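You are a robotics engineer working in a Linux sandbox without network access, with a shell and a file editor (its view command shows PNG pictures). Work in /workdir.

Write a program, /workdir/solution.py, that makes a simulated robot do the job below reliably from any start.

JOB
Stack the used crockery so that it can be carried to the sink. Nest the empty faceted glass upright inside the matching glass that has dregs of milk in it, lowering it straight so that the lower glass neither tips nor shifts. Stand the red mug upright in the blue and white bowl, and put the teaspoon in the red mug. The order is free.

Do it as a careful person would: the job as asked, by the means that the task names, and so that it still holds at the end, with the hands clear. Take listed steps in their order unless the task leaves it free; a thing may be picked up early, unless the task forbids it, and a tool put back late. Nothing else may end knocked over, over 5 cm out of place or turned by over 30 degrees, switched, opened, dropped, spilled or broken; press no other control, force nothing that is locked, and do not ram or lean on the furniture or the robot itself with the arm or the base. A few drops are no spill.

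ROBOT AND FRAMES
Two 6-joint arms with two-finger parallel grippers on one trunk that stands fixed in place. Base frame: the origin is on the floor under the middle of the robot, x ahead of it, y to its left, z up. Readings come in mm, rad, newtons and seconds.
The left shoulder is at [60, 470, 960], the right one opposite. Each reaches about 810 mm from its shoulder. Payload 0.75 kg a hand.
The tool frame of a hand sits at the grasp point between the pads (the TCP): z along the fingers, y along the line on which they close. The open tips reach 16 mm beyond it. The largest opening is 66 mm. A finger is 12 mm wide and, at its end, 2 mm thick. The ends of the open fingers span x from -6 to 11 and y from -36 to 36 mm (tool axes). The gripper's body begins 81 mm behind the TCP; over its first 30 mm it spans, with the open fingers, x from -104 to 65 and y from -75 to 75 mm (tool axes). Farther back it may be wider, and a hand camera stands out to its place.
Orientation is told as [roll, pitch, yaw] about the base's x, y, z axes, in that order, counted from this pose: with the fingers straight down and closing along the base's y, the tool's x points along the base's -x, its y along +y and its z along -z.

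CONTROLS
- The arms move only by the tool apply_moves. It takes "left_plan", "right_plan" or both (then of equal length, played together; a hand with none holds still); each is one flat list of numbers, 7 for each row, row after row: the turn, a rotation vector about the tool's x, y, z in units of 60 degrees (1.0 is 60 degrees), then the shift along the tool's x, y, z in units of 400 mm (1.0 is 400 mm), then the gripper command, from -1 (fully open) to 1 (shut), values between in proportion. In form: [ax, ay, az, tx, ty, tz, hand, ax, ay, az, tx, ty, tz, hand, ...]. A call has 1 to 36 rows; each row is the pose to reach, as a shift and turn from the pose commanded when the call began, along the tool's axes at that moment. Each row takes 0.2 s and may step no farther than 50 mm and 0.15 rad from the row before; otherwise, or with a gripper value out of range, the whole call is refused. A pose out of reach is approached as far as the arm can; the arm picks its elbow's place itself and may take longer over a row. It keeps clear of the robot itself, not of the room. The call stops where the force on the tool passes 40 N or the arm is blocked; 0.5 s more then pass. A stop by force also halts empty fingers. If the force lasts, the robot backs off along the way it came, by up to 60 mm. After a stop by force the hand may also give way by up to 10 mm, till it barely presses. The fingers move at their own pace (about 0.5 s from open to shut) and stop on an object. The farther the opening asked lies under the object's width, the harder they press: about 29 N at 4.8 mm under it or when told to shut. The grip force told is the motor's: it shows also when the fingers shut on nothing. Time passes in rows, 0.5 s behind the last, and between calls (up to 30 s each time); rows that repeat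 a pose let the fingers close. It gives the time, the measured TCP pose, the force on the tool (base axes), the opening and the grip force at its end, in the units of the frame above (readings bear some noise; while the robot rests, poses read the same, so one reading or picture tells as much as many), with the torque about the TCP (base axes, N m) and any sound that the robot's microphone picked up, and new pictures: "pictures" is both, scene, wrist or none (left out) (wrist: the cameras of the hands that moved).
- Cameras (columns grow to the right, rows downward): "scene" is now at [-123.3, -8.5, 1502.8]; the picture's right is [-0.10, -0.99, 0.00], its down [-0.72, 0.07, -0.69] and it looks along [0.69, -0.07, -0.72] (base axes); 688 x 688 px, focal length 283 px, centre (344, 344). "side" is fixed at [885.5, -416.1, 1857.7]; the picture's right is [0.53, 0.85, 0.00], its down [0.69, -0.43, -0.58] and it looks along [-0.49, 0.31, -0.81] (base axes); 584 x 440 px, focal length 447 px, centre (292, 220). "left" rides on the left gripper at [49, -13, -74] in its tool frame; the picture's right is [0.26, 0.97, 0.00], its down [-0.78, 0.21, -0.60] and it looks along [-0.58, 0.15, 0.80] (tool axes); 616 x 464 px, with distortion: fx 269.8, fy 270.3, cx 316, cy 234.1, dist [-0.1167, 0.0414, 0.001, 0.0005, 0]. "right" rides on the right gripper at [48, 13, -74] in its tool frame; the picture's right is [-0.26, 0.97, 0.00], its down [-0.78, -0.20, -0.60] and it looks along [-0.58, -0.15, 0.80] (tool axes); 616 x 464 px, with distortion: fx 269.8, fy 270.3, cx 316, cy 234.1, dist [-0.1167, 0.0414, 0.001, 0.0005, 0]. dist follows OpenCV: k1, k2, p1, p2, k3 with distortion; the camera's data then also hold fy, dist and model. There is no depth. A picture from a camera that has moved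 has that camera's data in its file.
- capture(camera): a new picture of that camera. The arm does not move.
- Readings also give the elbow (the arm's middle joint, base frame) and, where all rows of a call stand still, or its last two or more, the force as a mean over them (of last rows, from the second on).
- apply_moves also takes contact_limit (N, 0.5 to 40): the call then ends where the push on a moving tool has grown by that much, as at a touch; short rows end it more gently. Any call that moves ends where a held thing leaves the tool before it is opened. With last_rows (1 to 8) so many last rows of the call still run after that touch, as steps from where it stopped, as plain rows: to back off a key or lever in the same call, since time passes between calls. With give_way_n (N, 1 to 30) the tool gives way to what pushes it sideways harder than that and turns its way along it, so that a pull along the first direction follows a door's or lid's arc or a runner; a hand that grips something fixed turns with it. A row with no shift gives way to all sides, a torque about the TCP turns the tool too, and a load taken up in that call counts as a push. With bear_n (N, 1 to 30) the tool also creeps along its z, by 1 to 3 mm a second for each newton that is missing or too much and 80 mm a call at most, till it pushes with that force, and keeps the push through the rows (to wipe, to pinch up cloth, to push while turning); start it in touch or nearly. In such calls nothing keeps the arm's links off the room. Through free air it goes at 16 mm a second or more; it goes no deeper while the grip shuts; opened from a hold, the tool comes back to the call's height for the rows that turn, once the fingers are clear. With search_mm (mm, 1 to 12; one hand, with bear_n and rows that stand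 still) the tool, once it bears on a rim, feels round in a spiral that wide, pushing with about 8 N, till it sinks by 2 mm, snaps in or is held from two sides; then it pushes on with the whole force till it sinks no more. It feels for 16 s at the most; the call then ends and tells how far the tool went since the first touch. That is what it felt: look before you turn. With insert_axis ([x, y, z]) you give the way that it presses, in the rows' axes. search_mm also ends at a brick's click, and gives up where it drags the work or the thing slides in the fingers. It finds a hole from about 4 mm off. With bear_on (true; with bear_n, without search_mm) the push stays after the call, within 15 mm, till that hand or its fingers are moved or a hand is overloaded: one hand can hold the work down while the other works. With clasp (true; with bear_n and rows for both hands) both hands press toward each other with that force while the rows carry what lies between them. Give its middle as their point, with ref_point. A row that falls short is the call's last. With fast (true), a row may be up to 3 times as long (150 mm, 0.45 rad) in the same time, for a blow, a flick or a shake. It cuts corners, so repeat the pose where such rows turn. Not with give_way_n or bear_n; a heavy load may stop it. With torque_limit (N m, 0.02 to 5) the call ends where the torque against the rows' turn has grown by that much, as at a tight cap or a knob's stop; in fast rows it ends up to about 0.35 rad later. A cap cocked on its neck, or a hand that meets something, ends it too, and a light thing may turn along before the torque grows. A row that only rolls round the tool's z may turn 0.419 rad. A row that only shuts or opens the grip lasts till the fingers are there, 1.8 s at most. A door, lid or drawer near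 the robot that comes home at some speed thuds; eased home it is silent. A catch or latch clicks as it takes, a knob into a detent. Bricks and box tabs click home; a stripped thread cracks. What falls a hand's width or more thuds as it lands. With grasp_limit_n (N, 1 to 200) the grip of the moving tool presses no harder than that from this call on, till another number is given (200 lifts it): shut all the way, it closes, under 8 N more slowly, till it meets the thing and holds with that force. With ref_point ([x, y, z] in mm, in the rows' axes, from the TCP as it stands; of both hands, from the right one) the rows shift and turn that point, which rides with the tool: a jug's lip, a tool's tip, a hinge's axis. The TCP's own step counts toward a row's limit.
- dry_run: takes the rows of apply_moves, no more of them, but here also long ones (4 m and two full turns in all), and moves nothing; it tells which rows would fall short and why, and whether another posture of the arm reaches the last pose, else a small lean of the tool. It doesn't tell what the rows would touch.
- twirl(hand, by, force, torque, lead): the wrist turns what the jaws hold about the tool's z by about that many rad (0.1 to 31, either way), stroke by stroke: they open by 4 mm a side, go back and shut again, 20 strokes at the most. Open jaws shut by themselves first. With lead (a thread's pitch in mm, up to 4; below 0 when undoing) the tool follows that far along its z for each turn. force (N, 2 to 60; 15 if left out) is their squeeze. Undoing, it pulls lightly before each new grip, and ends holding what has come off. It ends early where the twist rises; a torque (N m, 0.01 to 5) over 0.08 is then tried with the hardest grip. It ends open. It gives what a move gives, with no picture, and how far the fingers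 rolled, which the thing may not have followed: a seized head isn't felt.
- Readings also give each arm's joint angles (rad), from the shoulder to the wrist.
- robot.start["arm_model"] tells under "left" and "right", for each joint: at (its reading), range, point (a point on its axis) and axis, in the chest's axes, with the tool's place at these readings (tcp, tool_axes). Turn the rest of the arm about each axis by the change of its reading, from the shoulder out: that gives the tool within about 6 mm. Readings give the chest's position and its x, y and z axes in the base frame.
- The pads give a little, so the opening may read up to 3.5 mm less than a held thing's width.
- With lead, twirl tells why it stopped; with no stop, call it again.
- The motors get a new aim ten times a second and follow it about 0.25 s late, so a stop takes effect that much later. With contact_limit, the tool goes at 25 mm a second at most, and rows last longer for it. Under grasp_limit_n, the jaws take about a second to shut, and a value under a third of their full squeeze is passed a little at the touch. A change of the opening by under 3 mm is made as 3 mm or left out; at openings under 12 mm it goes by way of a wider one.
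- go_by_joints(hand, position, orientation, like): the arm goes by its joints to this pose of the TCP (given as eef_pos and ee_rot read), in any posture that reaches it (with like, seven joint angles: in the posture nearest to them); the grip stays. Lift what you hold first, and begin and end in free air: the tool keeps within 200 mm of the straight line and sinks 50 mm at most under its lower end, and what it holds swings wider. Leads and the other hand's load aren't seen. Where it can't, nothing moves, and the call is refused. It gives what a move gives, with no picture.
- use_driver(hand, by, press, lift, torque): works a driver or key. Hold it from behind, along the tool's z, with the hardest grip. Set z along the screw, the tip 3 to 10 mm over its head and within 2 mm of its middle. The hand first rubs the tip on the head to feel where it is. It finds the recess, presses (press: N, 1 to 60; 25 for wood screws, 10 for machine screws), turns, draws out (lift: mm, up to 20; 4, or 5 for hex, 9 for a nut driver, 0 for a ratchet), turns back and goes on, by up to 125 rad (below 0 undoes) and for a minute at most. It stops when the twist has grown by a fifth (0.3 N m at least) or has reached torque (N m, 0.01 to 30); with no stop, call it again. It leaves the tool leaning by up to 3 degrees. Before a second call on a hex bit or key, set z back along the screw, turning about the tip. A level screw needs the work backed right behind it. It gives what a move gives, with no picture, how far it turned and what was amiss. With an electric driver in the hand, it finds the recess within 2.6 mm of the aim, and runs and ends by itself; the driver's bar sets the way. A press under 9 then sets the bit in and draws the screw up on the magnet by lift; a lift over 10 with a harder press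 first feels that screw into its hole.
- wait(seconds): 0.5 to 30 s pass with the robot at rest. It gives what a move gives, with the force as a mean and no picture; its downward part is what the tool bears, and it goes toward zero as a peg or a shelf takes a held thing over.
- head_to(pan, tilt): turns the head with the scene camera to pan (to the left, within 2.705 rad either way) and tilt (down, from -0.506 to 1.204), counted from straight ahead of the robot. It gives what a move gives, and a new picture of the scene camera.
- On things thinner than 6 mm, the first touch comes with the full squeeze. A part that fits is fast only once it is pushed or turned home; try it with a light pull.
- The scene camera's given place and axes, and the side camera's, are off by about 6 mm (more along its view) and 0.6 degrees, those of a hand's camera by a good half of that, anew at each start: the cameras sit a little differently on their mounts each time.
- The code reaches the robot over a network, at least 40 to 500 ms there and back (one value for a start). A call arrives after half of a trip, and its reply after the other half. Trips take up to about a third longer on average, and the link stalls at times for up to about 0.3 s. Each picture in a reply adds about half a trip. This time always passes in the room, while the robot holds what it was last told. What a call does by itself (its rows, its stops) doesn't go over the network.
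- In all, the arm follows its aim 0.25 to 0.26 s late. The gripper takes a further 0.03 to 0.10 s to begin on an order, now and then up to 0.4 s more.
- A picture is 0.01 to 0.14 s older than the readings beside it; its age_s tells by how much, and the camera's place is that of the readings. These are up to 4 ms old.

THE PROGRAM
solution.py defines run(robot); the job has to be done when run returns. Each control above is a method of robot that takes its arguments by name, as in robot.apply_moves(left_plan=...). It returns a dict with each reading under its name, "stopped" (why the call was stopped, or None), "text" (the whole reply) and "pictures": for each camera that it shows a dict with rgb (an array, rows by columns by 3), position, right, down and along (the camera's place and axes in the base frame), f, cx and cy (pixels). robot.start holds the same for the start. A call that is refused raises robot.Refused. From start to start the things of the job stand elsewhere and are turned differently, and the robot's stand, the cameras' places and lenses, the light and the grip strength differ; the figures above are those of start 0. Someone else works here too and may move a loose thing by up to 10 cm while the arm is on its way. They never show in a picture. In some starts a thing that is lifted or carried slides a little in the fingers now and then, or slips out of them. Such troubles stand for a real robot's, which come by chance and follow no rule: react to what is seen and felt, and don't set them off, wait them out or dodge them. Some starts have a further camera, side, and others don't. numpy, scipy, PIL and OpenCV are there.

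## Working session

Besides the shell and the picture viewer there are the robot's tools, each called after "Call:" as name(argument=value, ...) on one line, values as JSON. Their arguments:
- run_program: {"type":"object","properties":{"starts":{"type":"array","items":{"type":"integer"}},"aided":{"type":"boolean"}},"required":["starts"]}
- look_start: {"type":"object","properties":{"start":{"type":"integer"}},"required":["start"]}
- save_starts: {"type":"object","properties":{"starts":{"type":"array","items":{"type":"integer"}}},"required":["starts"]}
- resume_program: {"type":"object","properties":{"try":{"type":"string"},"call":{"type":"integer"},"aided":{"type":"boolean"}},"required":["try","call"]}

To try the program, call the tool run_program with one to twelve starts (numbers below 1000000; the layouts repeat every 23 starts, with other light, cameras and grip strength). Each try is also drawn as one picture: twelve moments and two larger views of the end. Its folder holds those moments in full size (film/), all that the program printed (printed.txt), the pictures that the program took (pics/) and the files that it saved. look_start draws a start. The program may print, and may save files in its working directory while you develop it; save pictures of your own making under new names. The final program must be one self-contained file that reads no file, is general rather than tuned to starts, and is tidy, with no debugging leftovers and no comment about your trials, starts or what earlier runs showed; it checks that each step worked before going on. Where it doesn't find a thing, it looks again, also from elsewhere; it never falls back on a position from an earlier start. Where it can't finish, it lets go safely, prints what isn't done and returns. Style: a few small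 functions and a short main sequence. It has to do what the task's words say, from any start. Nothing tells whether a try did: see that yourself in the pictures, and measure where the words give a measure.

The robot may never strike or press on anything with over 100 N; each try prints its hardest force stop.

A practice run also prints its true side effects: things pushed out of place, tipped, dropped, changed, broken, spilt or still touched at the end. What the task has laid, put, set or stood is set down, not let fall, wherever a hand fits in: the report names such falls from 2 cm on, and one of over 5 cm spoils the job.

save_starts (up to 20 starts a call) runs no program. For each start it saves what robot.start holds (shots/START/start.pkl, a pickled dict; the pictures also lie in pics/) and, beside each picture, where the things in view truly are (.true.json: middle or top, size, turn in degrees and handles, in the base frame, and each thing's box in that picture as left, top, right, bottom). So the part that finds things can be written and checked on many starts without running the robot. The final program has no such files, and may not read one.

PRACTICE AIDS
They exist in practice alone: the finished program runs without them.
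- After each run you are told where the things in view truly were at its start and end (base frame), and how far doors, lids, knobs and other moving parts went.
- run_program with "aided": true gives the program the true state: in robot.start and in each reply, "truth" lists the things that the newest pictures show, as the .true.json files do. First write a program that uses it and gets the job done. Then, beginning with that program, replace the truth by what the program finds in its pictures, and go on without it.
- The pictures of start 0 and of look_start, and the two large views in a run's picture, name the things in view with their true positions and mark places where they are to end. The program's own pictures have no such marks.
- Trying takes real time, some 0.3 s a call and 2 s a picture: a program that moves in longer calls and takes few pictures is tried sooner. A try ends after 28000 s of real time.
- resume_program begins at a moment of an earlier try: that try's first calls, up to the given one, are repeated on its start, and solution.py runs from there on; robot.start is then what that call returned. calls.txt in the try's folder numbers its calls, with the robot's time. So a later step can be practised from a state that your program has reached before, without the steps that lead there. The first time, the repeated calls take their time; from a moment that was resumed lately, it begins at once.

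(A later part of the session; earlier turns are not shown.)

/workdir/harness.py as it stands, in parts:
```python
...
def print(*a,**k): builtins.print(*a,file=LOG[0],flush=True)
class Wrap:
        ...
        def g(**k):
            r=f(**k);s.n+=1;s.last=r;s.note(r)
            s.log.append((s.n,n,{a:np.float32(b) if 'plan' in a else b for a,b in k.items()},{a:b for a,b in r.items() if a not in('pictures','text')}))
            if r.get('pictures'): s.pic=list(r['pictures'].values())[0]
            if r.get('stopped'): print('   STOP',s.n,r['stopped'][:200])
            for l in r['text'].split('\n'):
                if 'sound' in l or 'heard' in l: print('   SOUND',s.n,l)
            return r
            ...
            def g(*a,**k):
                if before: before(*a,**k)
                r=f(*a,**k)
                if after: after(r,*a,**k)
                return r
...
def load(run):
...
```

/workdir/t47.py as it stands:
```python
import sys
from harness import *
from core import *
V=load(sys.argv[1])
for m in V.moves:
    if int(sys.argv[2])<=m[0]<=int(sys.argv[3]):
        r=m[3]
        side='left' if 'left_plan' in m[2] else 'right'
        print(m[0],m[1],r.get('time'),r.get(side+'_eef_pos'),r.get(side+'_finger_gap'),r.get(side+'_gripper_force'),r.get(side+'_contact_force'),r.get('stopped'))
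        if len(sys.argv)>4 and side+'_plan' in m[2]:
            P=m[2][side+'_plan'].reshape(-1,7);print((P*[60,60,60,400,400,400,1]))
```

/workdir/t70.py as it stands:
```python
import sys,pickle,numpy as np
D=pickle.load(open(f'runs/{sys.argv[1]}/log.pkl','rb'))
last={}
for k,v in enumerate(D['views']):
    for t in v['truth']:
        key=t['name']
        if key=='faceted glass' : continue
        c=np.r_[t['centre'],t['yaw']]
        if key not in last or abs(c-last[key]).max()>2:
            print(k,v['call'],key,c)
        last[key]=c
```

Call:
run_program(starts=[91,106,107,108,109,110,111,112,113,114,115,116], aided=true)

```text
start 91: the program ran to its end; ended at 493 s after 260 calls; force stops 0; side effects: none; picture: runs/023_start91/film.png
truly, at the start (base frame, mm): faceted glass middle [382.0, -254.0, 965.0], turned -117.0 degrees; faceted glass middle [408.0, -407.0, 965.0], turned 86.0 degrees; mug middle [461.0, -100.0, 967.0], turned 97.0 degrees; cereal bowl middle [399.0, 123.0, 954.0], turned -53.0 degrees; teaspoon middle [328.0, -109.0, 927.0], turned 102.0 degrees; cross-head screwdriver middle [550.0, -320.0, 934.0], turned 86.0 degrees; black test lead middle [584.0, 435.0, 923.0]; black probe middle [545.0, 278.0, 926.0], turned -90.0 degrees; red test lead middle [608.0, 395.0, 923.0]; red probe middle [570.0, 278.0, 926.0], turned -90.0 degrees; pliers middle [621.0, -302.0, 928.0], turned -81.0 degrees; spanner middle [575.0, -90.0, 924.0], turned -107.0 degrees
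truly, at the end (base frame, mm): faceted glass middle [409.0, -406.0, 993.0], turned -118.0 degrees; faceted glass middle [409.0, -407.0, 965.0], turned 88.0 degrees; mug middle [395.0, 125.0, 980.0], turned 147.0 degrees; cereal bowl middle [404.0, 119.0, 954.0], turned -54.0 degrees; teaspoon middle [426.0, 134.0, 1003.0], turned -132.0 degrees; cross-head screwdriver middle [550.0, -320.0, 934.0], turned 86.0 degrees; black test lead middle [584.0, 435.0, 923.0]; black probe middle [545.0, 278.0, 926.0], turned -90.0 degrees; blanking cap middle [620.0, -530.0, 944.0], turned -90.0 degrees; gas union middle [620.0, -530.0, 935.0], turned -90.0 degrees; red test lead middle [608.0, 395.0, 923.0]; red probe middle [570.0, 278.0, 926.0], turned -90.0 degrees; hob screw middle [590.0, -660.0, 928.0], turned -90.0 degrees; pliers middle [621.0, -302.0, 928.0], turned -81.0 degrees
truly, parts that move: multimeter dial turns from -90 (shut) to 90 (open) degrees: 0 at the start, 0 to 0 on the way, 0 at the end; tool drawer slides from 0 (shut) to 420 (open) mm: 0 at the start, 0 to 0 on the way, 0 at the end; crockery door turns from 0 (shut) to 100 (open) degrees: 0 at the start, 0 to 0 on the way, 0 at the end
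c28 Trouble: the empty glass is no longer where it was.

start 106: the program ran to its end; ended at 328 s after 176 calls; force stops 0; side effects: none; picture: runs/023_start106/film.png
truly, at the start (base frame, mm): faceted glass middle [381.0, -24.0, 965.0], turned -173.0 degrees; faceted glass middle [500.0, -267.0, 965.0], turned -77.0 degrees; mug middle [476.0, 131.0, 967.0], turned 76.0 degrees; cereal bowl middle [457.0, 322.0, 954.0], turned 4.0 degrees; teaspoon middle [353.0, 130.0, 927.0], turned 110.0 degrees; black probe middle [595.0, 478.0, 926.0], turned -90.0 degrees; red probe middle [620.0, 478.0, 926.0], turned -90.0 degrees; hob screw middle [640.0, -460.0, 928.0], turned -90.0 degrees; hob screw middle [636.0, -550.0, 923.0], turned -87.0 degrees; hob screw middle [662.0, -518.0, 923.0], turned 47.0 degrees; plug fuse middle [669.0, 455.0, 923.0], turned -82.0 degrees; black test lead middle [634.0, 635.0, 923.0]; red test lead middle [658.0, 595.0, 923.0]; blanking cap middle [670.0, -330.0, 944.0], turned -90.0 degrees
truly, at the end (base frame, mm): faceted glass middle [499.0, -267.0, 993.0], turned 127.0 degrees; faceted glass middle [499.0, -267.0, 965.0], turned -78.0 degrees; mug middle [456.0, 334.0, 981.0], turned 94.0 degrees; cereal bowl middle [457.0, 322.0, 954.0], turned 4.0 degrees; teaspoon middle [468.0, 299.0, 1003.0], turned 118.0 degrees; black probe middle [595.0, 478.0, 926.0], turned -90.0 degrees; red probe middle [620.0, 478.0, 926.0], turned -90.0 degrees; hob screw middle [640.0, -460.0, 928.0], turned -90.0 degrees; hob screw middle [636.0, -550.0, 923.0], turned -87.0 degrees
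truly, parts that move: tool drawer slides from 0 (shut) to 420 (open) mm: 0 at the start, 0 to 0 on the way, 0 at the end

start 107: the program ran to its end; ended at 674 s after 300 calls; force stops 0; side effects: none; picture: runs/023_start107/film.png
truly, at the start (base frame, mm): faceted glass middle [516.0, -256.0, 965.0], turned 123.0 degrees; faceted glass middle [606.0, -401.0, 965.0], turned 119.0 degrees; mug middle [556.0, 6.0, 967.0], turned 103.0 degrees; cereal bowl middle [455.0, 296.0, 954.0], turned -22.0 degrees; teaspoon middle [438.0, 85.0, 927.0], turned 98.0 degrees; black probe middle [645.0, 377.0, 926.0], turned -90.0 degrees; red probe middle [670.0, 377.0, 926.0], turned -90.0 degrees; cross-head screwdriver middle [650.0, -220.0, 934.0], turned 86.0 degrees
truly, at the end (base frame, mm): faceted glass middle [608.0, -401.0, 992.0], turned 46.0 degrees; faceted glass middle [608.0, -401.0, 965.0], turned 124.0 degrees; mug middle [455.0, 312.0, 981.0], turned 134.0 degrees; cereal bowl middle [462.0, 302.0, 954.0], turned -13.0 degrees; teaspoon middle [481.0, 314.0, 1005.0], turned -96.0 degrees; black probe middle [645.0, 377.0, 926.0], turned -90.0 degrees
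truly, parts that move: multimeter dial turns from -90 (shut) to 90 (open) degrees: 0 at the start, 0 to 0 on the way, 0 at the end; tool drawer slides from 0 (shut) to 420 (open) mm: 0 at the start, 0 to 0 on the way, 0 at the end
c201 Trouble: the teaspoon is not between the fingers.

start 108: the program ran to its end; ended at 454 s after 212 calls; force stops 0; side effects: none; picture: runs/023_start108/film.png
truly, at the start (base frame, mm): faceted glass middle [480.0, -164.0, 965.0], turned 57.0 degrees; faceted glass middle [588.0, -373.0, 965.0], turned -5.0 degrees; mug middle [488.0, 113.0, 967.0], turned 4.0 degrees; cereal bowl middle [455.0, 281.0, 954.0], turned -153.0 degrees; teaspoon middle [359.0, 71.0, 927.0], turned 121.0 degrees; black probe middle [595.0, 428.0, 926.0], turned -90.0 degrees; red probe middle [620.0, 428.0, 926.0], turned -90.0 degrees; hob screw middle [640.0, -510.0, 928.0], turned -90.0 degrees; black test lead middle [634.0, 585.0, 923.0]; hob screw middle [636.0, -600.0, 923.0], turned -87.0 degrees; red test lead middle [658.0, 545.0, 923.0]; blanking cap middle [670.0, -380.0, 944.0], turned -90.0 degrees; hob screw middle [662.0, -568.0, 923.0], turned 47.0 degrees; plug fuse middle [669.0, 405.0, 923.0], turned -82.0 degrees; gas union middle [670.0, -380.0, 935.0], turned -90.0 degrees; cross-head screwdriver middle [600.0, -170.0, 934.0], turned 86.0 degrees
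truly, at the end (base frame, mm): faceted glass middle [588.0, -373.0, 997.0], turned 39.0 degrees; faceted glass middle [588.0, -373.0, 965.0], turned -6.0 degrees; mug middle [467.0, 280.0, 981.0], turned -1.0 degrees; cereal bowl middle [455.0, 281.0, 954.0], turned -153.0 degrees; teaspoon middle [465.0, 294.0, 1003.0], turned -133.0 degrees; black probe middle [595.0, 428.0, 926.0], turned -90.0 degrees; red probe middle [620.0, 428.0, 926.0], turned -90.0 degrees; hob screw middle [640.0, -510.0, 928.0], turned -90.0 degrees; black test lead middle [634.0, 585.0, 923.0]
truly, parts that move: multimeter dial turns from -90 (shut) to 90 (open) degrees: 0 at the start, 0 to 0 on the way, 0 at the end

start 109: the program ran to its end; ended at 451 s after 217 calls; force stops 0; side effects: none; picture: runs/023_start109/film.png
truly, at the start (base frame, mm): faceted glass middle [514.0, -73.0, 965.0], turned -98.0 degrees; faceted glass middle [469.0, -352.0, 965.0], turned 140.0 degrees; mug middle [518.0, 73.0, 967.0], turned -75.0 degrees; cereal bowl middle [383.0, 267.0, 954.0], turned -5.0 degrees; teaspoon middle [364.0, -17.0, 927.0], turned 129.0 degrees; hob screw middle [640.0, -510.0, 928.0], turned -90.0 degrees; hob screw middle [636.0, -600.0, 923.0], turned -87.0 degrees; blanking cap middle [670.0, -380.0, 944.0], turned -90.0 degrees; hob screw middle [662.0, -568.0, 923.0], turned 47.0 degrees; gas union middle [670.0, -380.0, 935.0], turned -90.0 degrees; cross-head screwdriver middle [600.0, -170.0, 934.0], turned 86.0 degrees
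truly, at the end (base frame, mm): faceted glass middle [469.0, -352.0, 994.0], turned -118.0 degrees; faceted glass middle [469.0, -352.0, 965.0], turned 141.0 degrees; mug middle [381.0, 255.0, 980.0], turned -102.0 degrees; cereal bowl middle [383.0, 267.0, 954.0], turned -5.0 degrees; teaspoon middle [393.0, 254.0, 1003.0], turned 120.0 degrees; black probe middle [595.0, 428.0, 926.0], turned -90.0 degrees; red probe middle [620.0, 428.0, 926.0], turned -90.0 degrees; hob screw middle [640.0, -510.0, 928.0], turned -90.0 degrees; black test lead middle [634.0, 585.0, 923.0]; red test lead middle [658.0, 545.0, 923.0]; hob screw middle [636.0, -600.0, 923.0], turned -87.0 degrees
truly, parts that move: multimeter dial turns from -90 (shut) to 90 (open) degrees: 0 at the start, 0 to 0 on the way, 0 at the end; tool drawer slides from 0 (shut) to 420 (open) mm: 0 at the start, 0 to 0 on the way, 0 at the end; crockery door turns from 0 (shut) to 100 (open) degrees: 0 at the start, 0 to 0 on the way, 0 at the end

start 110: the program ran to its end; ended at 338 s after 189 calls; force stops 0; side effects: none; picture: runs/023_start110/film.png
truly, at the start (base frame, mm): faceted glass middle [448.0, -80.0, 965.0], turned 31.0 degrees; faceted glass middle [428.0, -293.0, 965.0], turned 76.0 degrees; mug middle [450.0, 84.0, 967.0], turned -108.0 degrees; cereal bowl middle [379.0, 368.0, 954.0], turned -52.0 degrees; teaspoon middle [310.0, 110.0, 927.0], turned -73.0 degrees; hob screw middle [590.0, -510.0, 928.0], turned -90.0 degrees; hob screw middle [586.0, -600.0, 923.0], turned -87.0 degrees; blanking cap middle [620.0, -380.0, 944.0], turned -90.0 degrees; hob screw middle [612.0, -568.0, 923.0], turned 47.0 degrees; gas union middle [620.0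, -380.0, 935.0], turned -90.0 degrees; cross-head screwdriver middle [550.0, -170.0, 934.0], turned 86.0 degrees; spanner middle [575.0, 60.0, 924.0], turned -107.0 degrees; tool drawer middle [515.0, -531.0, 774.0], slid to 0.0 (shut 0.0, open 420.0); spanner middle [595.0, 215.0, 923.0], turned -42.0 degrees
truly, at the end (base frame, mm): faceted glass middle [428.0, -292.0, 994.0], turned 26.0 degrees; faceted glass middle [428.0, -293.0, 965.0], turned 75.0 degrees; mug middle [374.0, 356.0, 979.0], turned -114.0 degrees; cereal bowl middle [380.0, 368.0, 954.0], turned -53.0 degrees; teaspoon middle [394.0, 392.0, 1000.0], turned -121.0 degrees; black probe middle [545.0, 428.0, 926.0], turned -90.0 degrees; red probe middle [570.0, 428.0, 926.0], turned -90.0 degrees; hob screw middle [590.0, -510.0, 928.0], turned -90.0 degrees; black test lead middle [584.0, 585.0, 923.0]; red test lead middle [608.0, 545.0, 923.0]; hob screw middle [586.0, -600.0, 923.0], turned -87.0 degrees; plug fuse middle [619.0, 405.0, 923.0], turned -82.0 degrees; blanking cap middle [620.0, -380.0, 944.0], turned -90.0 degrees; hob screw middle [612.0, -568.0, 923.0], turned 47.0 degrees; gas union middle [620.0, -380.0, 935.0], turned -90.0 degrees; cross-head screwdriver middle [550.0, -170.0, 934.0], turned 86.0 degrees
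truly, parts that move: tool drawer slides from 0 (shut) to 420 (open) mm: 0 at the start, 0 to 0 on the way, 0 at the end
c129 Trouble: the teaspoon is no longer where it was.

start 111: the program ran to its end; ended at 318 s after 174 calls; force stops 0; side effects: none; picture: runs/023_start111/film.png
truly, at the start (base frame, mm): faceted glass middle [481.0, -97.0, 965.0], turned 87.0 degrees; faceted glass middle [542.0, -288.0, 965.0], turned 174.0 degrees; mug middle [540.0, 36.0, 967.0], turned 36.0 degrees; cereal bowl middle [503.0, 323.0, 954.0], turned -169.0 degrees; teaspoon middle [436.0, 160.0, 927.0], turned 173.0 degrees; black probe middle [645.0, 478.0, 926.0], turned -90.0 degrees; red probe middle [670.0, 478.0, 926.0], turned -90.0 degrees
truly, at the end (base frame, mm): faceted glass middle [542.0, -288.0, 997.0], turned 64.0 degrees; faceted glass middle [542.0, -288.0, 965.0], turned 173.0 degrees; mug middle [514.0, 329.0, 980.0], turned 33.0 degrees; cereal bowl middle [503.0, 323.0, 954.0], turned -169.0 degrees; teaspoon middle [518.0, 330.0, 1004.0], turned -147.0 degrees; black probe middle [645.0, 478.0, 926.0], turned -90.0 degrees
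truly, parts that move: tool drawer slides from 0 (shut) to 420 (open) mm: 0 at the start, 0 to 0 on the way, 0 at the end

start 112: the program ran to its end; ended at 476 s after 217 calls; force stops 0; side effects: none; picture: runs/023_start112/film.png
truly, at the start (base frame, mm): faceted glass middle [351.0, -197.0, 965.0], turned -139.0 degrees; faceted glass middle [471.0, -397.0, 965.0], turned 24.0 degrees; mug middle [441.0, 113.0, 967.0], turned 89.0 degrees; cereal bowl middle [392.0, 280.0, 954.0], turned 170.0 degrees; teaspoon middle [344.0, 8.0, 927.0], turned 107.0 degrees; black probe middle [545.0, 378.0, 926.0], turned -90.0 degrees; red probe middle [570.0, 378.0, 926.0], turned -90.0 degrees; black test lead middle [584.0, 535.0, 923.0]; hob screw middle [590.0, -560.0, 928.0], turned -90.0 degrees; blanking cap middle [620.0, -430.0, 944.0], turned -90.0 degrees; red test lead middle [608.0, 495.0, 923.0]; cross-head screwdriver middle [550.0, -220.0, 934.0], turned 86.0 degrees; gas union middle [620.0, -430.0, 935.0], turned -90.0 degrees; hob screw middle [586.0, -650.0, 923.0], turned -87.0 degrees; plug fuse middle [619.0, 355.0, 923.0], turned -82.0 degrees; hob screw middle [612.0, -618.0, 923.0], turned 47.0 degrees
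truly, at the end (base frame, mm): faceted glass middle [471.0, -397.0, 992.0], turned 178.0 degrees; faceted glass middle [471.0, -397.0, 965.0], turned 24.0 degrees; mug middle [398.0, 291.0, 980.0], turned 68.0 degrees; cereal bowl middle [392.0, 279.0, 954.0], turned 171.0 degrees; teaspoon middle [399.0, 255.0, 1003.0], turned 120.0 degrees; black probe middle [545.0, 378.0, 926.0], turned -90.0 degrees; red probe middle [570.0, 378.0, 926.0], turned -90.0 degrees; black test lead middle [584.0, 535.0, 923.0]; red test lead middle [608.0, 495.0, 923.0]; hob screw middle [590.0, -560.0, 928.0], turned -90.0 degrees; cross-head screwdriver middle [550.0, -220.0, 934.0], turned 86.0 degrees; blanking cap middle [620.0, -430.0, 944.0], turned -90.0 degrees; gas union middle [620.0, -430.0, 935.0], turned -90.0 degrees; hob screw middle [586.0, -650.0, 923.0], turned -87.0 degrees; hob screw middle [612.0, -618.0, 923.0], turned 47.0 degrees
truly, parts that move: tool drawer slides from 0 (shut) to 420 (open) mm: 0 at the start, 0 to 0 on the way, 0 at the end; crockery door turns from 0 (shut) to 100 (open) degrees: 0 at the start, 0 to 0 on the way, 0 at the end

start 113: the program ran to its end; ended at 355 s after 180 calls; force stops 0; side effects: none; picture: runs/023_start113/film.png
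truly, at the start (base frame, mm): faceted glass middle [417.0, -47.0, 965.0], turned 74.0 degrees; faceted glass middle [483.0, -412.0, 965.0], turned 68.0 degrees; mug middle [510.0, 131.0, 967.0], turned -84.0 degrees; cereal bowl middle [477.0, 338.0, 954.0], turned 9.0 degrees; teaspoon middle [402.0, 157.0, 927.0], turned 81.0 degrees
truly, at the end (base frame, mm): faceted glass middle [483.0, -412.0, 998.0], turned 26.0 degrees; faceted glass middle [483.0, -412.0, 965.0], turned 68.0 degrees; mug middle [478.0, 326.0, 981.0], turned -84.0 degrees; cereal bowl middle [477.0, 338.0, 954.0], turned 9.0 degrees; teaspoon middle [476.0, 323.0, 1003.0], turned 87.0 degrees; black probe middle [645.0, 478.0, 926.0], turned -90.0 degrees
truly, parts that move: tool drawer slides from 0 (shut) to 420 (open) mm: 0 at the start, 0 to 0 on the way, 0 at the end

start 114: the program ran to its end; ended at 536 s after 259 calls; force stops 0; side effects: none; picture: runs/023_start114/film.png
truly, at the start (base frame, mm): faceted glass middle [382.0, -254.0, 965.0], turned -117.0 degrees; faceted glass middle [408.0, -407.0, 965.0], turned 86.0 degrees; mug middle [461.0, -100.0, 967.0], turned 97.0 degrees; cereal bowl middle [399.0, 123.0, 954.0], turned -53.0 degrees; teaspoon middle [328.0, -109.0, 927.0], turned 101.0 degrees; cross-head screwdriver middle [550.0, -320.0, 934.0], turned 86.0 degrees; black test lead middle [584.0, 435.0, 923.0]; black probe middle [545.0, 277.0, 926.0], turned -90.0 degrees; red test lead middle [608.0, 395.0, 923.0]; red probe middle [570.0, 277.0, 926.0], turned -90.0 degrees; pliers middle [621.0, -302.0, 928.0], turned -81.0 degrees; spanner middle [575.0, -90.0, 924.0], turned -107.0 degrees
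truly, at the end (base frame, mm): faceted glass middle [408.0, -407.0, 998.0], turned -154.0 degrees; faceted glass middle [408.0, -407.0, 965.0], turned 86.0 degrees; mug middle [388.0, 128.0, 981.0], turned 158.0 degrees; cereal bowl middle [399.0, 123.0, 954.0], turned -53.0 degrees; teaspoon middle [421.0, 137.0, 1005.0], turned -135.0 degrees; cross-head screwdriver middle [550.0, -320.0, 934.0], turned 86.0 degrees; black test lead middle [584.0, 435.0, 923.0]; black probe middle [545.0, 277.0, 926.0], turned -90.0 degrees; blanking cap middle [620.0, -530.0, 944.0], turned -90.0 degrees; red test lead middle [608.0, 395.0, 923.0]; gas union middle [620.0, -530.0, 935.0], turned -90.0 degrees; red probe middle [570.0, 277.0, 926.0], turned -90.0 degrees; hob screw middle [590.0, -660.0, 928.0], turned -90.0 degrees; pliers middle [621.0, -302.0, 928.0], turned -81.0 degrees
truly, parts that move: multimeter dial turns from -90 (shut) to 90 (open) degrees: 0 at the start, 0 to 0 on the way, 0 at the end; tool drawer slides from 0 (shut) to 420 (open) mm: 0 at the start, 0 to 0 on the way, 0 at the end; crockery door turns from 0 (shut) to 100 (open) degrees: 0 at the start, 0 to 0 on the way, 0 at the end
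c42 Trouble: the empty glass is not between the fingers.

start 115: the program ran to its end; ended at 529 s after 282 calls; force stops 0; side effects: none; picture: runs/023_start115/film.png
truly, at the start (base frame, mm): faceted glass middle [527.0, -132.0, 965.0], turned 124.0 degrees; faceted glass middle [541.0, -402.0, 965.0], turned -56.0 degrees; mug middle [542.0, 7.0, 967.0], turned 81.0 degrees; cereal bowl middle [455.0, 228.0, 954.0], turned 135.0 degrees; teaspoon middle [418.0, 30.0, 927.0], turned 98.0 degrees; black probe middle [645.0, 377.0, 926.0], turned -90.0 degrees; red probe middle [670.0, 377.0, 926.0], turned -90.0 degrees
truly, at the end (base frame, mm): faceted glass middle [541.0, -402.0, 998.0], turned 109.0 degrees; faceted glass middle [541.0, -402.0, 965.0], turned -55.0 degrees; mug middle [452.0, 241.0, 980.0], turned 111.0 degrees; cereal bowl middle [456.0, 228.0, 954.0], turned 136.0 degrees; teaspoon middle [468.0, 203.0, 1000.0], turned 117.0 degrees; black probe middle [645.0, 377.0, 926.0], turned -90.0 degrees
truly, parts that move: multimeter dial turns from -90 (shut) to 90 (open) degrees: 0 at the start, 0 to 0 on the way, 0 at the end; tool drawer slides from 0 (shut) to 420 (open) mm: 0 at the start, 0 to 0 on the way, 0 at the end; crockery door turns from 0 (shut) to 100 (open) degrees: 0 at the start, 0 to 0 on the way, 0 at the end

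start 116: the program ran to its end; ended at 327 s after 167 calls; force stops 0; side effects: none; picture: runs/023_start116/film.png
truly, at the start (base frame, mm): faceted glass middle [385.0, -42.0, 965.0], turned 0.0 degrees; faceted glass middle [464.0, -300.0, 965.0], turned -175.0 degrees; mug middle [415.0, 207.0, 967.0], turned -90.0 degrees; cereal bowl middle [304.0, 398.0, 954.0], turned 148.0 degrees; teaspoon middle [267.0, 196.0, 927.0], turned -129.0 degrees; hob screw middle [536.0, -500.0, 923.0], turned -87.0 degrees; hob screw middle [540.0, -410.0, 928.0], turned -90.0 degrees; hob screw middle [562.0, -468.0, 923.0], turned 47.0 degrees; insulating tape middle [550.0, -630.0, 929.0], turned -90.0 degrees; spanner middle [525.0, 160.0, 924.0], turned -107.0 degrees; blanking cap middle [570.0, -280.0, 944.0], turned -90.0 degrees; gas union middle [570.0, -280.0, 935.0], turned -90.0 degrees; spanner middle [545.0, 315.0, 923.0], turned -42.0 degrees; tool drawer middle [465.0, -431.0, 774.0], slid to 0.0 (shut 0.0, open 420.0); hob screw middle [654.0, -430.0, 932.0], turned -90.0 degrees; screw dish middle [670.0, -430.0, 933.0], turned -90.0 degrees
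truly, at the end (base frame, mm): faceted glass middle [463.0, -299.0, 992.0], turned -18.0 degrees; faceted glass middle [463.0, -299.0, 965.0], turned -173.0 degrees; mug middle [306.0, 386.0, 981.0], turned -86.0 degrees; cereal bowl middle [304.0, 398.0, 954.0], turned 148.0 degrees; teaspoon middle [320.0, 418.0, 1002.0], turned -132.0 degrees; black probe middle [495.0, 528.0, 926.0], turned -90.0 degrees; red probe middle [520.0, 528.0, 926.0], turned -90.0 degrees; hob screw middle [536.0, -500.0, 923.0], turned -87.0 degrees; hob screw middle [540.0, -410.0, 928.0], turned -90.0 degrees; hob screw middle [562.0, -468.0, 923.0], turned 47.0 degrees; plug fuse middle [569.0, 505.0, 923.0], turned -82.0 degrees; spanner middle [545.0, 315.0, 923.0], turned -42.0 degrees; insulating tape middle [550.0, -630.0, 929.0], turned -90.0 degrees; red test lead middle [558.0, 645.0, 923.0]; black test lead middle [534.0, 685.0, 923.0]; plug fuse middle [614.0, 530.0, 923.0], turned -82.0 degrees
truly, parts that move: tool drawer slides from 0 (shut) to 420 (open) mm: 0 at the start, 0 to 0 on the way, 0 at the end
```

```bash
cd /workdir && for s in 107 91; do echo == $s; python t70.py 023_start$s | grep -v "905\.\|855\.\|955\." | grep bowl; grep -E "PLAN|Trouble|HELD|lower|carried|STOP|let go|settle|IS_IN.*True" runs/023_start$s/log.txt | sed 's/  */ /g' | cut -c1-200; done
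```

```text
== 107
0 5 cereal bowl [455. 296. 954. -22.]
26 109 cereal bowl [462. 302. 954. -13.]
PLAN t89 empty glass right tilt 30 [0.2 0.3 1.4 0.5 1.4 1.5] [-0.7 0.1 -0. 1.6 0.8 0.1] [-0.3 0.3 -0.3] 14
 lower c45 left -2.3 gap 27.9 off [-1.2 0.1] 13:20.3/7 .. 7:11.5/6 4:10.4/7 1:8.7/6 -2:4.7/6 -5:2.5/6 -8:-2.3/6
 v14 c48 HELD empty glass: a=0.93 [ 509.4 -261.8 1015.9] yaw 1 tilt 3.4 hold [ 4.7 38.7 -6.8] chg [-4.5 -1.7 -2.4 0.5 3.2 -1.1] | err [-2.6 -1.8 -2.1] true yaw 117.0 tilt 3
 carried c49 t125 lowest 129 off [-1. 2.1] [0.1 0.4 0.9 0.1 1.4 2.8]
 v15 c50 HELD empty glass: a=1.00 [ 598.8 -398.7 1139.6] yaw -74 tilt 2.1 hold [ 4.8 39. -7.2] chg [ 0. 0.2 -0.5 0.5 2. -0.4] | err [-5.2 -0.7 -1.4] true yaw 43.0 tilt 1
 lower c66 left 1.1 gap 4.5 off [-0.6 0.3] 91:66.7/9 .. 36:14.5/4 31:11.6/4 26:7.3/4 20:7.1/5 12:2.6/5 3:1.1/4
 let go 4.5 [ 599.2 -400.1 1041.3] yaw -75 tilt 0.5
 IS_IN v16 empty glass True 0.86 [ 602.2 -401.1 1037.4] yaw 0 tilt 0.1 [('facet', 608, -401, 992, 0), ('facet', 608, -401, 965, 0), ('mug', 556, 6, 967, 0), ('cerea', 455, 296, 954, 0), ('teasp', 438,
PLAN t199 red mug left tilt 50 [-0.8 0.7 1. -0.3 0.7 -2.6] relay [ 1.1 -0.1 -0. -2.7 -0.5 -2.8] [-1.5 0.4 0.4] 14
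 lower c103 left 5.2 gap 28.2 off [ 1.8 -0.1] 26:22.6/6 .. 4:8.1/7 1:5.6/9 -2:5.5/9 -5:5.5/10 -8:5.3/13 0:5.2/3
 v25 c106 HELD red mug: a=1.00 [ 561.7 -10.9 1025.9] yaw 106 tilt 7.2 hold [ 4.4 -35.4 2. ] chg [-1.8 2.9 1.7 0.8 7.3 -1.5] | err [1.1 6.9 1.4] true yaw 98.0 tilt 8
 carried c108 t269 lowest 15 off [-0.7 -2.1] [-0.8 0.5 1.1 0.5 0.9 2.6]
 v26 c109 HELD red mug: a=1.00 [ 562.3 117.8 1030.8] yaw 153 tilt 5.4 hold [ 4.5 -35.3 1.8] chg [ 0.2 0.1 -0.2 2.8 5.9 -2.4] | err [-3.2 1. 1.3] true yaw 140.0 tilt 4
 carried c110 t273 lowest 21 off [-0.6 -0.2] [-0.8 0.5 1. 0.3 1. 2.7]
 v27 c111 HELD red mug: a=1.00 [ 562.9 120.1 1035.4] yaw 148 tilt 0.6 hold [ 4.6 -35.8 2.3] chg [ 0. -0.5 0.5 -1.3 -0.2 0.9] | err [ 2.2 0.3 -0.1] true yaw 136.0 tilt 1
 lower c118 left 13.7 gap 5.1 off [-0.1 -1.7] 32:23.3/4 .. 26:14.3/4 20:13.6/11 17:13.6/11 22:13.7/-6
 let go 5.1 [ 563.1 118.2 1015.1] yaw 150 tilt 0.6
PLAN t317 red mug left tilt 30 [-0.6 0.6 1. -0.3 1.2 -2.3] [ 1.2 -0.1 -0. -2.8 -0.4 -2.9] [-1.2 -0.1 1.2] 33
 lower c147 left -0.5 gap 27.9 off [0.3 1.2] 42:22.4/5 .. 32:12.9/6 29:9.8/5 26:6.4/5 21:6.4/-5 15:3.0/5 7:-0.5/5
 v34 c150 HELD red mug: a=1.00 [ 557. 122.6 1023.8] yaw 140 tilt 4.9 hold [ 7.4 -34.8 -9.3] chg [-2.2 3.5 -1.2 1.1 4.9 0.8] | err [-1.1 4.3 1.3] true yaw 138.0 tilt 5
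 carried c151 t360 lowest 111 off [ 1.8 -0.2] [-0.3 0. 1.4 -0.3 1.5 -2.1]
 v35 c152 HELD red mug: a=1.00 [ 471. 297. 1126.3] yaw 135 tilt 0.3 hold [ 7.6 -34.8 -9.2] chg [ 0.1 -0. 0.1 -0.4 -0.2 0.4] | err [ 1.1 -0.1 0.8] true yaw 133.0 tilt 1
 lower c166 left 13.9 gap 5.4 off [-0.4 0.9] 87:75.9/4 .. 20:24.2/4 14:18.9/4 10:14.7/5 7:13.8/14 4:13.8/18 9:13.9/-1
 let go 5.4 [ 468.7 298.5 1029.3] yaw 135 tilt 0.7
 IS_IN v36 red mug True 1.0 [ 469.5 297.8 1029.8] yaw 136 tilt 1.4 [('facet', 608, -401, 992, 0), ('facet', 608, -401, 965, 0), ('mug', 455, 312, 981, 0), ('cerea', 462, 302, 954, 0), ('teasp', 438, 8
PLAN t420 teaspoon left tilt 10 [-0.8 0.7 0.9 -0.1 1.4 -2.4] relay [ 1.1 -0.1 0.1 -2.8 -0.4 -2.9] [-1.1 0.1 0.7] 53
 lower c197 left 6.6 gap 28.2 off [-1. 0.5] 54:33.3/4 .. 10:12.5/6 5:6.6/-0 2:6.5/10 -1:6.4/18 -4:6.3/18 5:6.6/-3
 v43 c200 HELD teaspoon: a=0.87 [438.7 88.2 934.2] yaw 99 tilt 0.3 hold [-28.3 -0. 9.9] chg [-2.3 -0. -0.4 0. 0. 0. ] | err [ 1.7 2.2 -0.8] true yaw 98.0 tilt 1
 STOP 201 stopped in row 6 (left hand): the held thing left the tool; the commanded pose is now the measured one
Trouble: the teaspoon is not between the fingers.
 let go 0.0 None
PLAN t494 teaspoon left tilt 10 [-0.8 0.7 1. -0.1 1.4 -2.4] relay [ 1.1 -0.1 0. -2.8 -0.4 -2.9] [-1. 0. 0.3] 71
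 settle c221 off [ 1.9 -1.8 -1.8 -0.1 0. 0.3]
 lower c230 left 6.7 gap 27.9 off [-0.7 1.6] 21:27.7/5 .. 4:10.0/6 1:6.6/9 -2:6.6/10 -5:6.5/15 -8:6.4/16 1:6.7/-4
 v50 c233 HELD teaspoon: a=0.86 [434.1 81. 937.4] yaw 97 tilt 0.3 hold [-23.3 0.7 10.9] chg [2.6 0.7 0.5 0. 0. 0. ] | err [ 2.1 -2. -0.6] true yaw 94.0 tilt 14
 carried c234 t538 lowest 23 off [ 0.8 -0.4] [-0.8 0.6 1. 0.2 1.7 0.9]
 v51 c235 HELD teaspoon: a=0.96 [443.8 118.6 943.4] yaw -90 tilt 0.4 hold [-24.3 0.7 10.7] chg [-1. -0. -0.2 0. 0. 0. ] | err [ 4.8 -1.4 -0.6] true yaw -93.0 tilt 15
 lower c241 left -1.3 gap 6.3 off [-1.1 0.1] 1:6.6/4 .. -5:2.6/6 -8:-1.3/6
 let go 6.3 [441.8 120.2 921.6] yaw -90 tilt 0.3
PLAN t580 teaspoon left tilt -5 [-0.7 0.5 1.3 -0. 1.3 1.1] [ 1.1 -0.1 0. -2.8 -0.4 -2.9] [-1. -0. 0.4] 89
 lower c269 left 6.9 gap 27.9 off [-0.1 -0.4] 19:28.3/6 .. 0:10.5/6 -3:7.3/6 -6:6.9/11 -9:6.8/19 -12:6.9/20 -3:6.9/1
 v58 c272 HELD teaspoon: a=1.00 [432.5 123.3 934.9] yaw -95 tilt 0.5 hold [-24.1 -1. 17.7] chg [ 2.3 -1. -0.2 0. -0. 0. ] | err [ 0.5 1.3 -0.1] true yaw -93.0 tilt 17
 carried c273 t623 lowest 151 off [-2.5 -0.7] [-0.8 0.3 1.2 1.2 1.9 1.6]
 v59 c274 HELD teaspoon: a=0.98 [ 474.9 312. 1137.7] yaw -119 tilt 73.5 hold [-26.4 -0.7 17.9] chg [-2.3 0.3 0.2 0. -0. 0. ] | err [2.9 5. 3.7] true yaw -109.0 tilt 77
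 lower c293 left -1.8 gap 1.5 off [ 1.1 -0.4] 103:100.2/6 .. 14:13.9/6 11:9.4/5 8:7.4/6 5:4.6/6 2:1.8/6 -1:-1.8/5
 let go 1.5 [ 478.6 313. 1005.9] yaw -119 tilt 74.0
 IS_IN v60 teaspoon True 0.83 [ 477.4 313.4 1004.7] yaw -120 tilt 74.0 [('facet', 608, -401, 992, 0), ('facet', 608, -401, 965, 0), ('mug', 455, 312, 981, 0), ('cerea', 462, 302, 954, 0), ('teasp', 48
== 91
0 5 cereal bowl [399. 123. 954. -53.]
43 194 cereal bowl [404. 119. 954. -54.]
PLAN t51 empty glass right tilt 0 [ 0.6 -0. 1.8 0.1 1.4 1.9] [ 2.1 0.5 -0.3 -4.3 -0.1 3.3] [ 0.1 -0.2 -2.5] 14
Trouble: the empty glass is no longer where it was.
 let go 65.9 None
PLAN t84 empty glass right tilt 0 [ 0.3 0.2 1.5 0.1 1.4 -0.5] [ 2. 0.5 -0.4 -4.2 -0. 3.3] [ 0.2 -0. -1.9] 32
 lower c55 left 1.1 gap 28.1 off [1.1 0.9] 26:21.7/5 .. 13:15.5/6 9:12.2/7 6:10.1/6 3:6.6/6 0:3.9/6 -3:1.1/7
 v18 c58 HELD empty glass: a=0.65 [ 436.4 -317.1 1025.3] yaw -0 tilt 1.1 hold [ 4.8 37.6 -7.2] chg [ 1.3 -2.8 -3.3 -0.8 0.6 0. ] | err [ 1.4 -0.1 2.3] true yaw -118.0 tilt 0
 carried c59 t114 lowest 130 off [ 0.9 -1.4] [ 0.1 0.1 1.2 0.1 1.8 -0.7]
 v19 c60 HELD empty glass: a=0.67 [ 410. -406.3 1139.7] yaw 0 tilt 0.8 hold [ 4.8 36.8 -6.8] chg [ 0. -0.7 0.4 -0.5 -0.2 -0.5] | err [ 3. -2.3 1.7] true yaw -118.0 tilt 1
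 lower c75 left 0.2 gap 3.8 off [ 1. -0.9] 77:65.5/4 .. 17:13.7/5 11:11.0/5 5:6.6/5 2:5.2/4 -1:1.8/5 -4:0.2/10
 let go 3.8 [ 409.5 -405.3 1039.7] yaw 0 tilt 0.9
 IS_IN v20 empty glass True 0.87 [ 407. -405.6 1036.9] yaw 0 tilt 5.8 [('facet', 409, -406, 993, 1), ('facet', 409, -407, 965, 0), ('mug', 461, -100, 967, 0), ('cerea', 399, 123, 954, 0), ('teasp', 32
PLAN t170 red mug right tilt 20 [0.7 0.3 1.4 0.2 1.2 2.5] relay [ 2.1 0.3 -0.4 -4.3 0.1 3.4] [ 0.1 -0. -0.2] 46
 lower c104 left -1.5 gap 27.8 off [-0.9 -0. ] 34:21.3/5 .. 20:20.8/4 11:14.8/6 8:10.7/6 5:7.7/7 2:4.2/6 -1:-1.5/7
 v27 c107 HELD red mug: a=0.98 [ 456.1 -118.3 1028.5] yaw 101 tilt 0.9 hold [ 6.2 35.8 -12.3] chg [-2.2 -2.5 -1.5 0.2 1.2 -1.2] | err [-3.9 2.7 1. ] true yaw 93.0 tilt 1
 carried c108 t197 lowest 19 off [-1.2 0.2] [0.8 0.3 1.3 0.3 1.3 2.3]
 v28 c109 HELD red mug: a=1.00 [ 413.5 -80. 1034.6] yaw 119 tilt 0.3 hold [ 6.2 35.5 -12.5] chg [-0. -0.3 -0.3 -0.2 0.1 0.2] | err [-4.6 2.7 1.1] true yaw 112.0 tilt 1
 lower c115 left 15.3 gap 5.4 off [0.9 0.2] 26:22.8/4 .. 21:17.1/4 17:15.4/5 14:15.3/15 19:15.3/2
 let go 5.4 [ 415.8 -79.8 1016.4] yaw 120 tilt 0.4
PLAN t288 red mug left tilt 40 [-1. 0.6 1. 0.4 0.9 2.5] [ 0.5 0.2 -0.3 -1. 0.7 5.1] [-0.7 0.1 0.9] 26
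 lower c165 left 1.1 gap 28.1 off [ 0.3 -1.2] 55:24.5/5 .. 27:10.6/-5 18:10.8/-2 7:2.6/5 -3:1.7/7 -6:1.2/10 -2:1.1/0
 v41 c168 HELD red mug: a=1.00 [ 416.4 -77.2 1025.9] yaw 119 tilt 9.9 hold [ 5.2 35.7 -5.7] chg [-4.3 -2.6 -1. 4.5 9.3 -1.2] | err [-9.3 4.1 3.4] true yaw 114.0 tilt 9
 carried c169 t328 lowest 104 off [-0.3 -3.3] [-0.9 0.1 1.4 0.4 1.3 2.2]
 v42 c170 HELD red mug: a=1.00 [ 402.7 117.5 1120.3] yaw 150 tilt 0.7 hold [ 4.9 35.1 -6.7] chg [-0.3 -0.5 -1. 0.2 0.9 0.2] | err [-2.9 2.4 2.8] true yaw 145.0 tilt 1
 lower c188 left 12.7 gap 5.7 off [3. 1.1] 98:76.3/4 .. 19:16.7/9 16:15.6/10 12:13.4/11 9:12.9/13 6:12.7/16 11:12.7/0
 let go 5.7 [ 406.7 121.4 1028.2] yaw 150 tilt 1.7
 IS_IN v43 red mug True 0.96 [ 407.3 122.2 1031.6] yaw 148 tilt 6.4 [('facet', 409, -406, 993, 1), ('facet', 409, -407, 965, 0), ('mug', 395, 125, 980, 7), ('cerea', 404, 119, 954, 0), ('teasp', 328, 
PLAN t381 teaspoon right tilt -10 [ 0.8 0.2 1.7 0.2 1.1 -1.1] [ 2.1 0.2 -0.2 -4.3 0. 3.4] [ 0.1 -0. 0.1] 64
 lower c227 left 8.2 gap 27.8 off [ 1.4 -0. ] 28:30.5/7 .. 9:10.6/6 6:8.8/6 3:8.3/14 0:8.1/18 -3:8.1/22 6:8.2/8
 v54 c230 HELD teaspoon: a=1.00 [ 323.8 -109.7 932.5] yaw 101 tilt 0.3 hold [-25.5 0.3 22.2] chg [ 0.3 0.3 -0.1 0. -0. 0. ] | err [-3.2 0.3 -0.5] true yaw 101.0 tilt 1
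 carried c232 t447 lowest 150 off [-0.6 -0. ] [ 1.1 0.5 0.8 -0.5 0.7 -2.6]
 v55 c233 HELD teaspoon: a=0.98 [ 410.2 125.1 1139.6] yaw -133 tilt 79.6 hold [-26.5 -0.3 22.3] chg [-1. -0.7 0.2 0. -0. 0. ] | err [-1.8 7.1 4.6] true yaw -133.0 tilt 80
 lower c253 left 0.8 gap 7.0 off [-0.9 -0.9] 123:102.3/6 .. 9:18.1/5 5:12.4/3 2:10.5/6 -1:7.8/6 -4:3.1/6 -7:0.8/5
 let go 7.0 [ 410.3 124.1 1012.5] yaw -136 tilt 80.1
 IS_IN v56 teaspoon True 0.97 [ 411.3 124.8 1008.7] yaw -135 tilt 80.0 [('facet', 409, -406, 993, 1), ('facet', 409, -407, 965, 0), ('mug', 395, 125, 980, 7), ('cerea', 404, 119, 954, 0), ('teasp', 42
```

```bash
cd /workdir && cat > t72.py <<'E'
import glob,re,sys,pickle,numpy as np
# final seating statistics from the truth of the last views
for run in [r.split('/')[1] for a in sys.argv[1:] for r in sorted(glob.glob(f'runs/{a}*/log.pkl'))]:
    D=pickle.load(open(f'runs/{run}/log.pkl','rb'));V=D['views']
    def series(n): return [t for v in V for t in v['truth'] if t['name']==n and t['centre'][0]<700]
    m,b=series('mug'),series('cereal bowl')
    if not m or not b: continue
    m1,b0,b1=m[-1],b[0],b[-1];y=np.radians(m1['yaw']);u=np.array([np.cos(y),np.sin(y)])
    c=np.array(m1['centre'][:2])-19*u;d=c-b1['centre'][:2];d0=c-b0['centre'][:2]
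    G=[sorted([t for t in v['truth'] if t['name']=='faceted glass'],key=lambda t:t['centre'][2]) for v in V]
    N=[g for g in G if len(g)==2 and 985<g[1]['centre'][2]<1015 and np.hypot(*np.subtract(g[0]['centre'],g[1]['centre'])[:2])<10]
    s=''
    if N:
        lo=N[-1][0];first=next(t for g in G for t in g if t['centre'][2]<970 and np.hypot(*np.subtract(t['centre'],lo['centre'])[:2])<20)
        s=f"glass shift {np.subtract(lo['centre'],first['centre'])[:2]} turn {lo['yaw']-first['yaw']:.0f} z {N[-1][1]['centre'][2]:.0f} tilt {N[-1][1]['tilt']}"
    print(run,f"mug along {d@u:.1f} across {np.cross(np.r_[u,0],np.r_[d,0])[2]:.1f} tilt {m1['tilt']} bowl {np.hypot(*np.subtract(b1['centre'],b0['centre'])[:2]):.0f}|",s)
E
python t72.py 017 018 022 023; python t47.py 023_start107 86 109 | cut -c1-110
```

```text
017_start69 mug along -5.6 across -0.1 tilt 3 bowl 1| glass shift [-1.  1.] turn 1 z 998 tilt 1
017_start72 mug along -5.0 across 0.5 tilt 5 bowl 0| glass shift [0. 0.] turn 1 z 998 tilt 0
017_start78 mug along -5.1 across -0.5 tilt 5 bowl 0| glass shift [-1.  0.] turn 0 z 998 tilt 1
017_start79 mug along -7.0 across -1.2 tilt 2 bowl 0| glass shift [0. 0.] turn 1 z 997 tilt 1
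017_start80 mug along -5.7 across -0.7 tilt 4 bowl 0| glass shift [0. 0.] turn 0 z 998 tilt 1
017_start81 mug along -6.0 across -0.5 tilt 2 bowl 0| glass shift [-1.  1.] turn 1 z 992 tilt 1
017_start82 mug along -5.9 across 0.6 tilt 2 bowl 0| glass shift [0. 0.] turn 0 z 994 tilt 1
017_start83 mug along -5.9 across -0.6 tilt 2 bowl 0| glass shift [0. 0.] turn 0 z 992 tilt 0
017_start84 mug along -5.8 across 0.1 tilt 5 bowl 4| glass shift [0. 1.] turn 1 z 998 tilt 1
017_start85 mug along -5.0 across -0.5 tilt 5 bowl 0| glass shift [0. 0.] turn 1 z 996 tilt 1
017_start86 mug along -6.8 across 0.5 tilt 3 bowl 0| glass shift [0. 0.] turn 0 z 997 tilt 1
017_start87 mug along -6.6 across -0.0 tilt 4 bowl 2| glass shift [0. 0.] turn 0 z 995 tilt 0
018_start88 mug along -6.0 across 0.1 tilt 3 bowl 0| glass shift [2. 1.] turn -1 z 992 tilt 0
018_start89 mug along -7.0 across -1.4 tilt 3 bowl 0| glass shift [0. 0.] turn -1 z 994 tilt 1
018_start90 mug along -5.4 across -0.9 tilt 5 bowl 0| glass shift [0. 0.] turn 0 z 992 tilt 0
018_start91 mug along -247.9 across -34.4 tilt 0 bowl 0| glass shift [1. 0.] turn 0 z 996 tilt 1
018_start92 mug along -14.3 across -8.3 tilt 48 bowl 10| glass shift [-1.  1.] turn 3 z 997 tilt 1
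018_start93 mug along -6.4 across 1.0 tilt 2 bowl 0| glass shift [-1.  1.] turn 2 z 998 tilt 1
018_start94 mug along -9.2 across 0.7 tilt 7 bowl 3| glass shift [-1.  0.] turn -1 z 994 tilt 1
018_start95 mug along -6.0 across -0.5 tilt 5 bowl 0| glass shift [0. 0.] turn 0 z 998 tilt 1
018_start96 mug along 145.1 across -46.9 tilt 89 bowl 0| glass shift [0. 0.] turn 1 z 997 tilt 1
018_start97 mug along -5.9 across 0.4 tilt 3 bowl 1| glass shift [0. 0.] turn 0 z 997 tilt 1
018_start98 mug along -5.1 across 0.3 tilt 4 bowl 0| glass shift [-1.  1.] turn 1 z 995 tilt 1
018_start99 mug along -5.6 across -1.2 tilt 2 bowl 1| glass shift [0. 1.] turn -1 z 992 tilt 0
022_start1 mug along -6.0 across -0.2 tilt 2 bowl 0| glass shift [-1.  2.] turn 2 z 993 tilt 0
022_start100 mug along 134.8 across -175.8 tilt 89 bowl 1| glass shift [1. 2.] turn -4 z 992 tilt 0
022_start101 mug along -7.6 across -0.8 tilt 1 bowl 1| glass shift [0. 0.] turn 0 z 996 tilt 1
022_start102 mug along -5.6 across -0.4 tilt 5 bowl 1| glass shift [0. 0.] turn 0 z 998 tilt 1
022_start103 mug along -5.0 across 0.5 tilt 6 bowl 0| glass shift [0. 0.] turn 0 z 999 tilt 2
022_start104 mug along -6.0 across 0.3 tilt 5 bowl 3| glass shift [0. 0.] turn 1 z 992 tilt 0
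022_start105 mug along -7.0 across 1.0 tilt 2 bowl 0| glass shift [0. 0.] turn 1 z 997 tilt 1
022_start15 mug along -6.4 across -0.1 tilt 4 bowl 1| glass shift [-2.  0.] turn 0 z 998 tilt 1
022_start7 mug along -5.0 across -2.8 tilt 8 bowl 1| glass shift [0. 0.] turn 0 z 997 tilt 1
022_start91 mug along -6.3 across -1.3 tilt 4 bowl 0| glass shift [0. 0.] turn 0 z 993 tilt 0
022_start92 mug along -6.4 across -1.4 tilt 4 bowl 1| glass shift [-1. -1.] turn -1 z 996 tilt 1
022_start96 mug along -6.2 across 0.1 tilt 4 bowl 2| glass shift [0. 0.] turn 0 z 995 tilt 1
023_start106 mug along -7.0 across 0.2 tilt 1 bowl 0| glass shift [-1.  0.] turn -1 z 993 tilt 1
023_start107 mug along -6.9 across -1.9 tilt 0 bowl 9| glass shift [2. 0.] turn 5 z 992 tilt 0
023_start108 mug along -7.0 across -0.8 tilt 1 bowl 0| glass shift [0. 0.] turn -1 z 997 tilt 0
023_start109 mug along -6.8 across 0.5 tilt 1 bowl 0| glass shift [0. 0.] turn 1 z 994 tilt 0
023_start110 mug along -5.6 across -0.6 tilt 5 bowl 1| glass shift [0. 0.] turn -1 z 994 tilt 1
023_start111 mug along -6.5 across -1.0 tilt 2 bowl 0| glass shift [0. 0.] turn -1 z 997 tilt 1
023_start112 mug along -5.6 across -1.1 tilt 2 bowl 1| glass shift [0. 0.] turn 0 z 992 tilt 0
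023_start113 mug along -7.0 across -0.3 tilt 1 bowl 0| glass shift [0. 0.] turn 0 z 998 tilt 1
023_start114 mug along -6.9 across -0.5 tilt 2 bowl 0| glass shift [0. 0.] turn 0 z 998 tilt 1
023_start115 mug along -5.4 across -0.9 tilt 7 bowl 1| glass shift [0. 0.] turn 1 z 998 tilt 1
023_start116 mug along -6.9 across 1.2 tilt 2 bowl 0| glass shift [-1.  1.] turn 2 z 992 tilt 0
023_start91 mug along -8.2 across -0.1 tilt 7 bowl 6| glass shift [1. 0.] turn 2 z 993 tilt 1
86 apply_moves 219.3 [493.6, 48.6, 1103.8] 66.0 0.1 [2.2, -3.6, 7.7] None
87 capture None None None None None None
88 apply_moves 225.3 [505.8, -12.0, 1096.0] 66.0 0.0 [-19.1, 16.6, -8.5] None
89 capture None None None None None None
90 apply_moves 228.7 [520.8, -28.4, 1052.1] 66.0 0.0 [-20.2, 20.1, -6.6] None
91 capture None None None None None None
92 apply_moves 231.6 [520.9, -28.9, 1052.7] 27.9 0.1 [-17.0, 16.3, -5.1] None
93 apply_moves 233.4 [521.6, -30.3, 1030.7] 27.9 0.0 [4.0, -4.0, 7.0] None
94 apply_moves 235.3 [522.2, -30.4, 1024.5] 27.9 0.1 [8.5, -7.7, 5.9] None
95 apply_moves 236.9 [521.6, -30.1, 1022.4] 27.9 0.1 [0.5, 0.1, 3.2] None
96 apply_moves 238.5 [522.3, -30.0, 1017.1] 27.9 0.0 [3.1, -4.5, 7.3] None
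97 apply_moves 240.0 [521.3, -29.7, 1012.9] 27.9 0.0 [3.4, -3.8, 7.1] None
98 apply_moves 241.6 [521.4, -30.0, 1010.0] 27.9 0.1 [2.9, -3.7, 7.2] None
99 apply_moves 243.0 [521.9, -30.4, 1007.5] 27.9 0.0 [7.2, -6.8, 9.4] None
100 apply_moves 244.6 [522.3, -30.8, 1007.4] 27.9 0.0 [7.8, -6.7, 8.8] None
101 apply_moves 246.1 [522.8, -30.8, 1007.4] 27.9 0.1 [5.6, -5.2, 9.8] None
102 apply_moves 247.7 [523.4, -31.5, 1007.2] 27.9 0.1 [9.3, -8.4, 13.4] None
103 apply_moves 248.9 [522.8, -30.9, 1007.1] 28.2 0.5 [-7.7, 6.5, 2.7] None
104 apply_moves 250.6 [523.4, -29.6, 1007.1] 8.7 32.9 [0.1, 1.7, 4.8] None
105 apply_moves 253.2 [522.5, -29.1, 1021.0] 5.7 32.8 [-8.6, 8.5, -11.7] None
106 capture None None None None None None
107 apply_moves 262.4 [424.7, 205.4, 1045.1] 5.7 33.3 [6.1, -3.8, -6.4] None
108 apply_moves 269.1 [545.0, 81.2, 1031.5] 5.1 33.8 [20.1, -22.6, 0.4] None
109 capture None None None None None None
```

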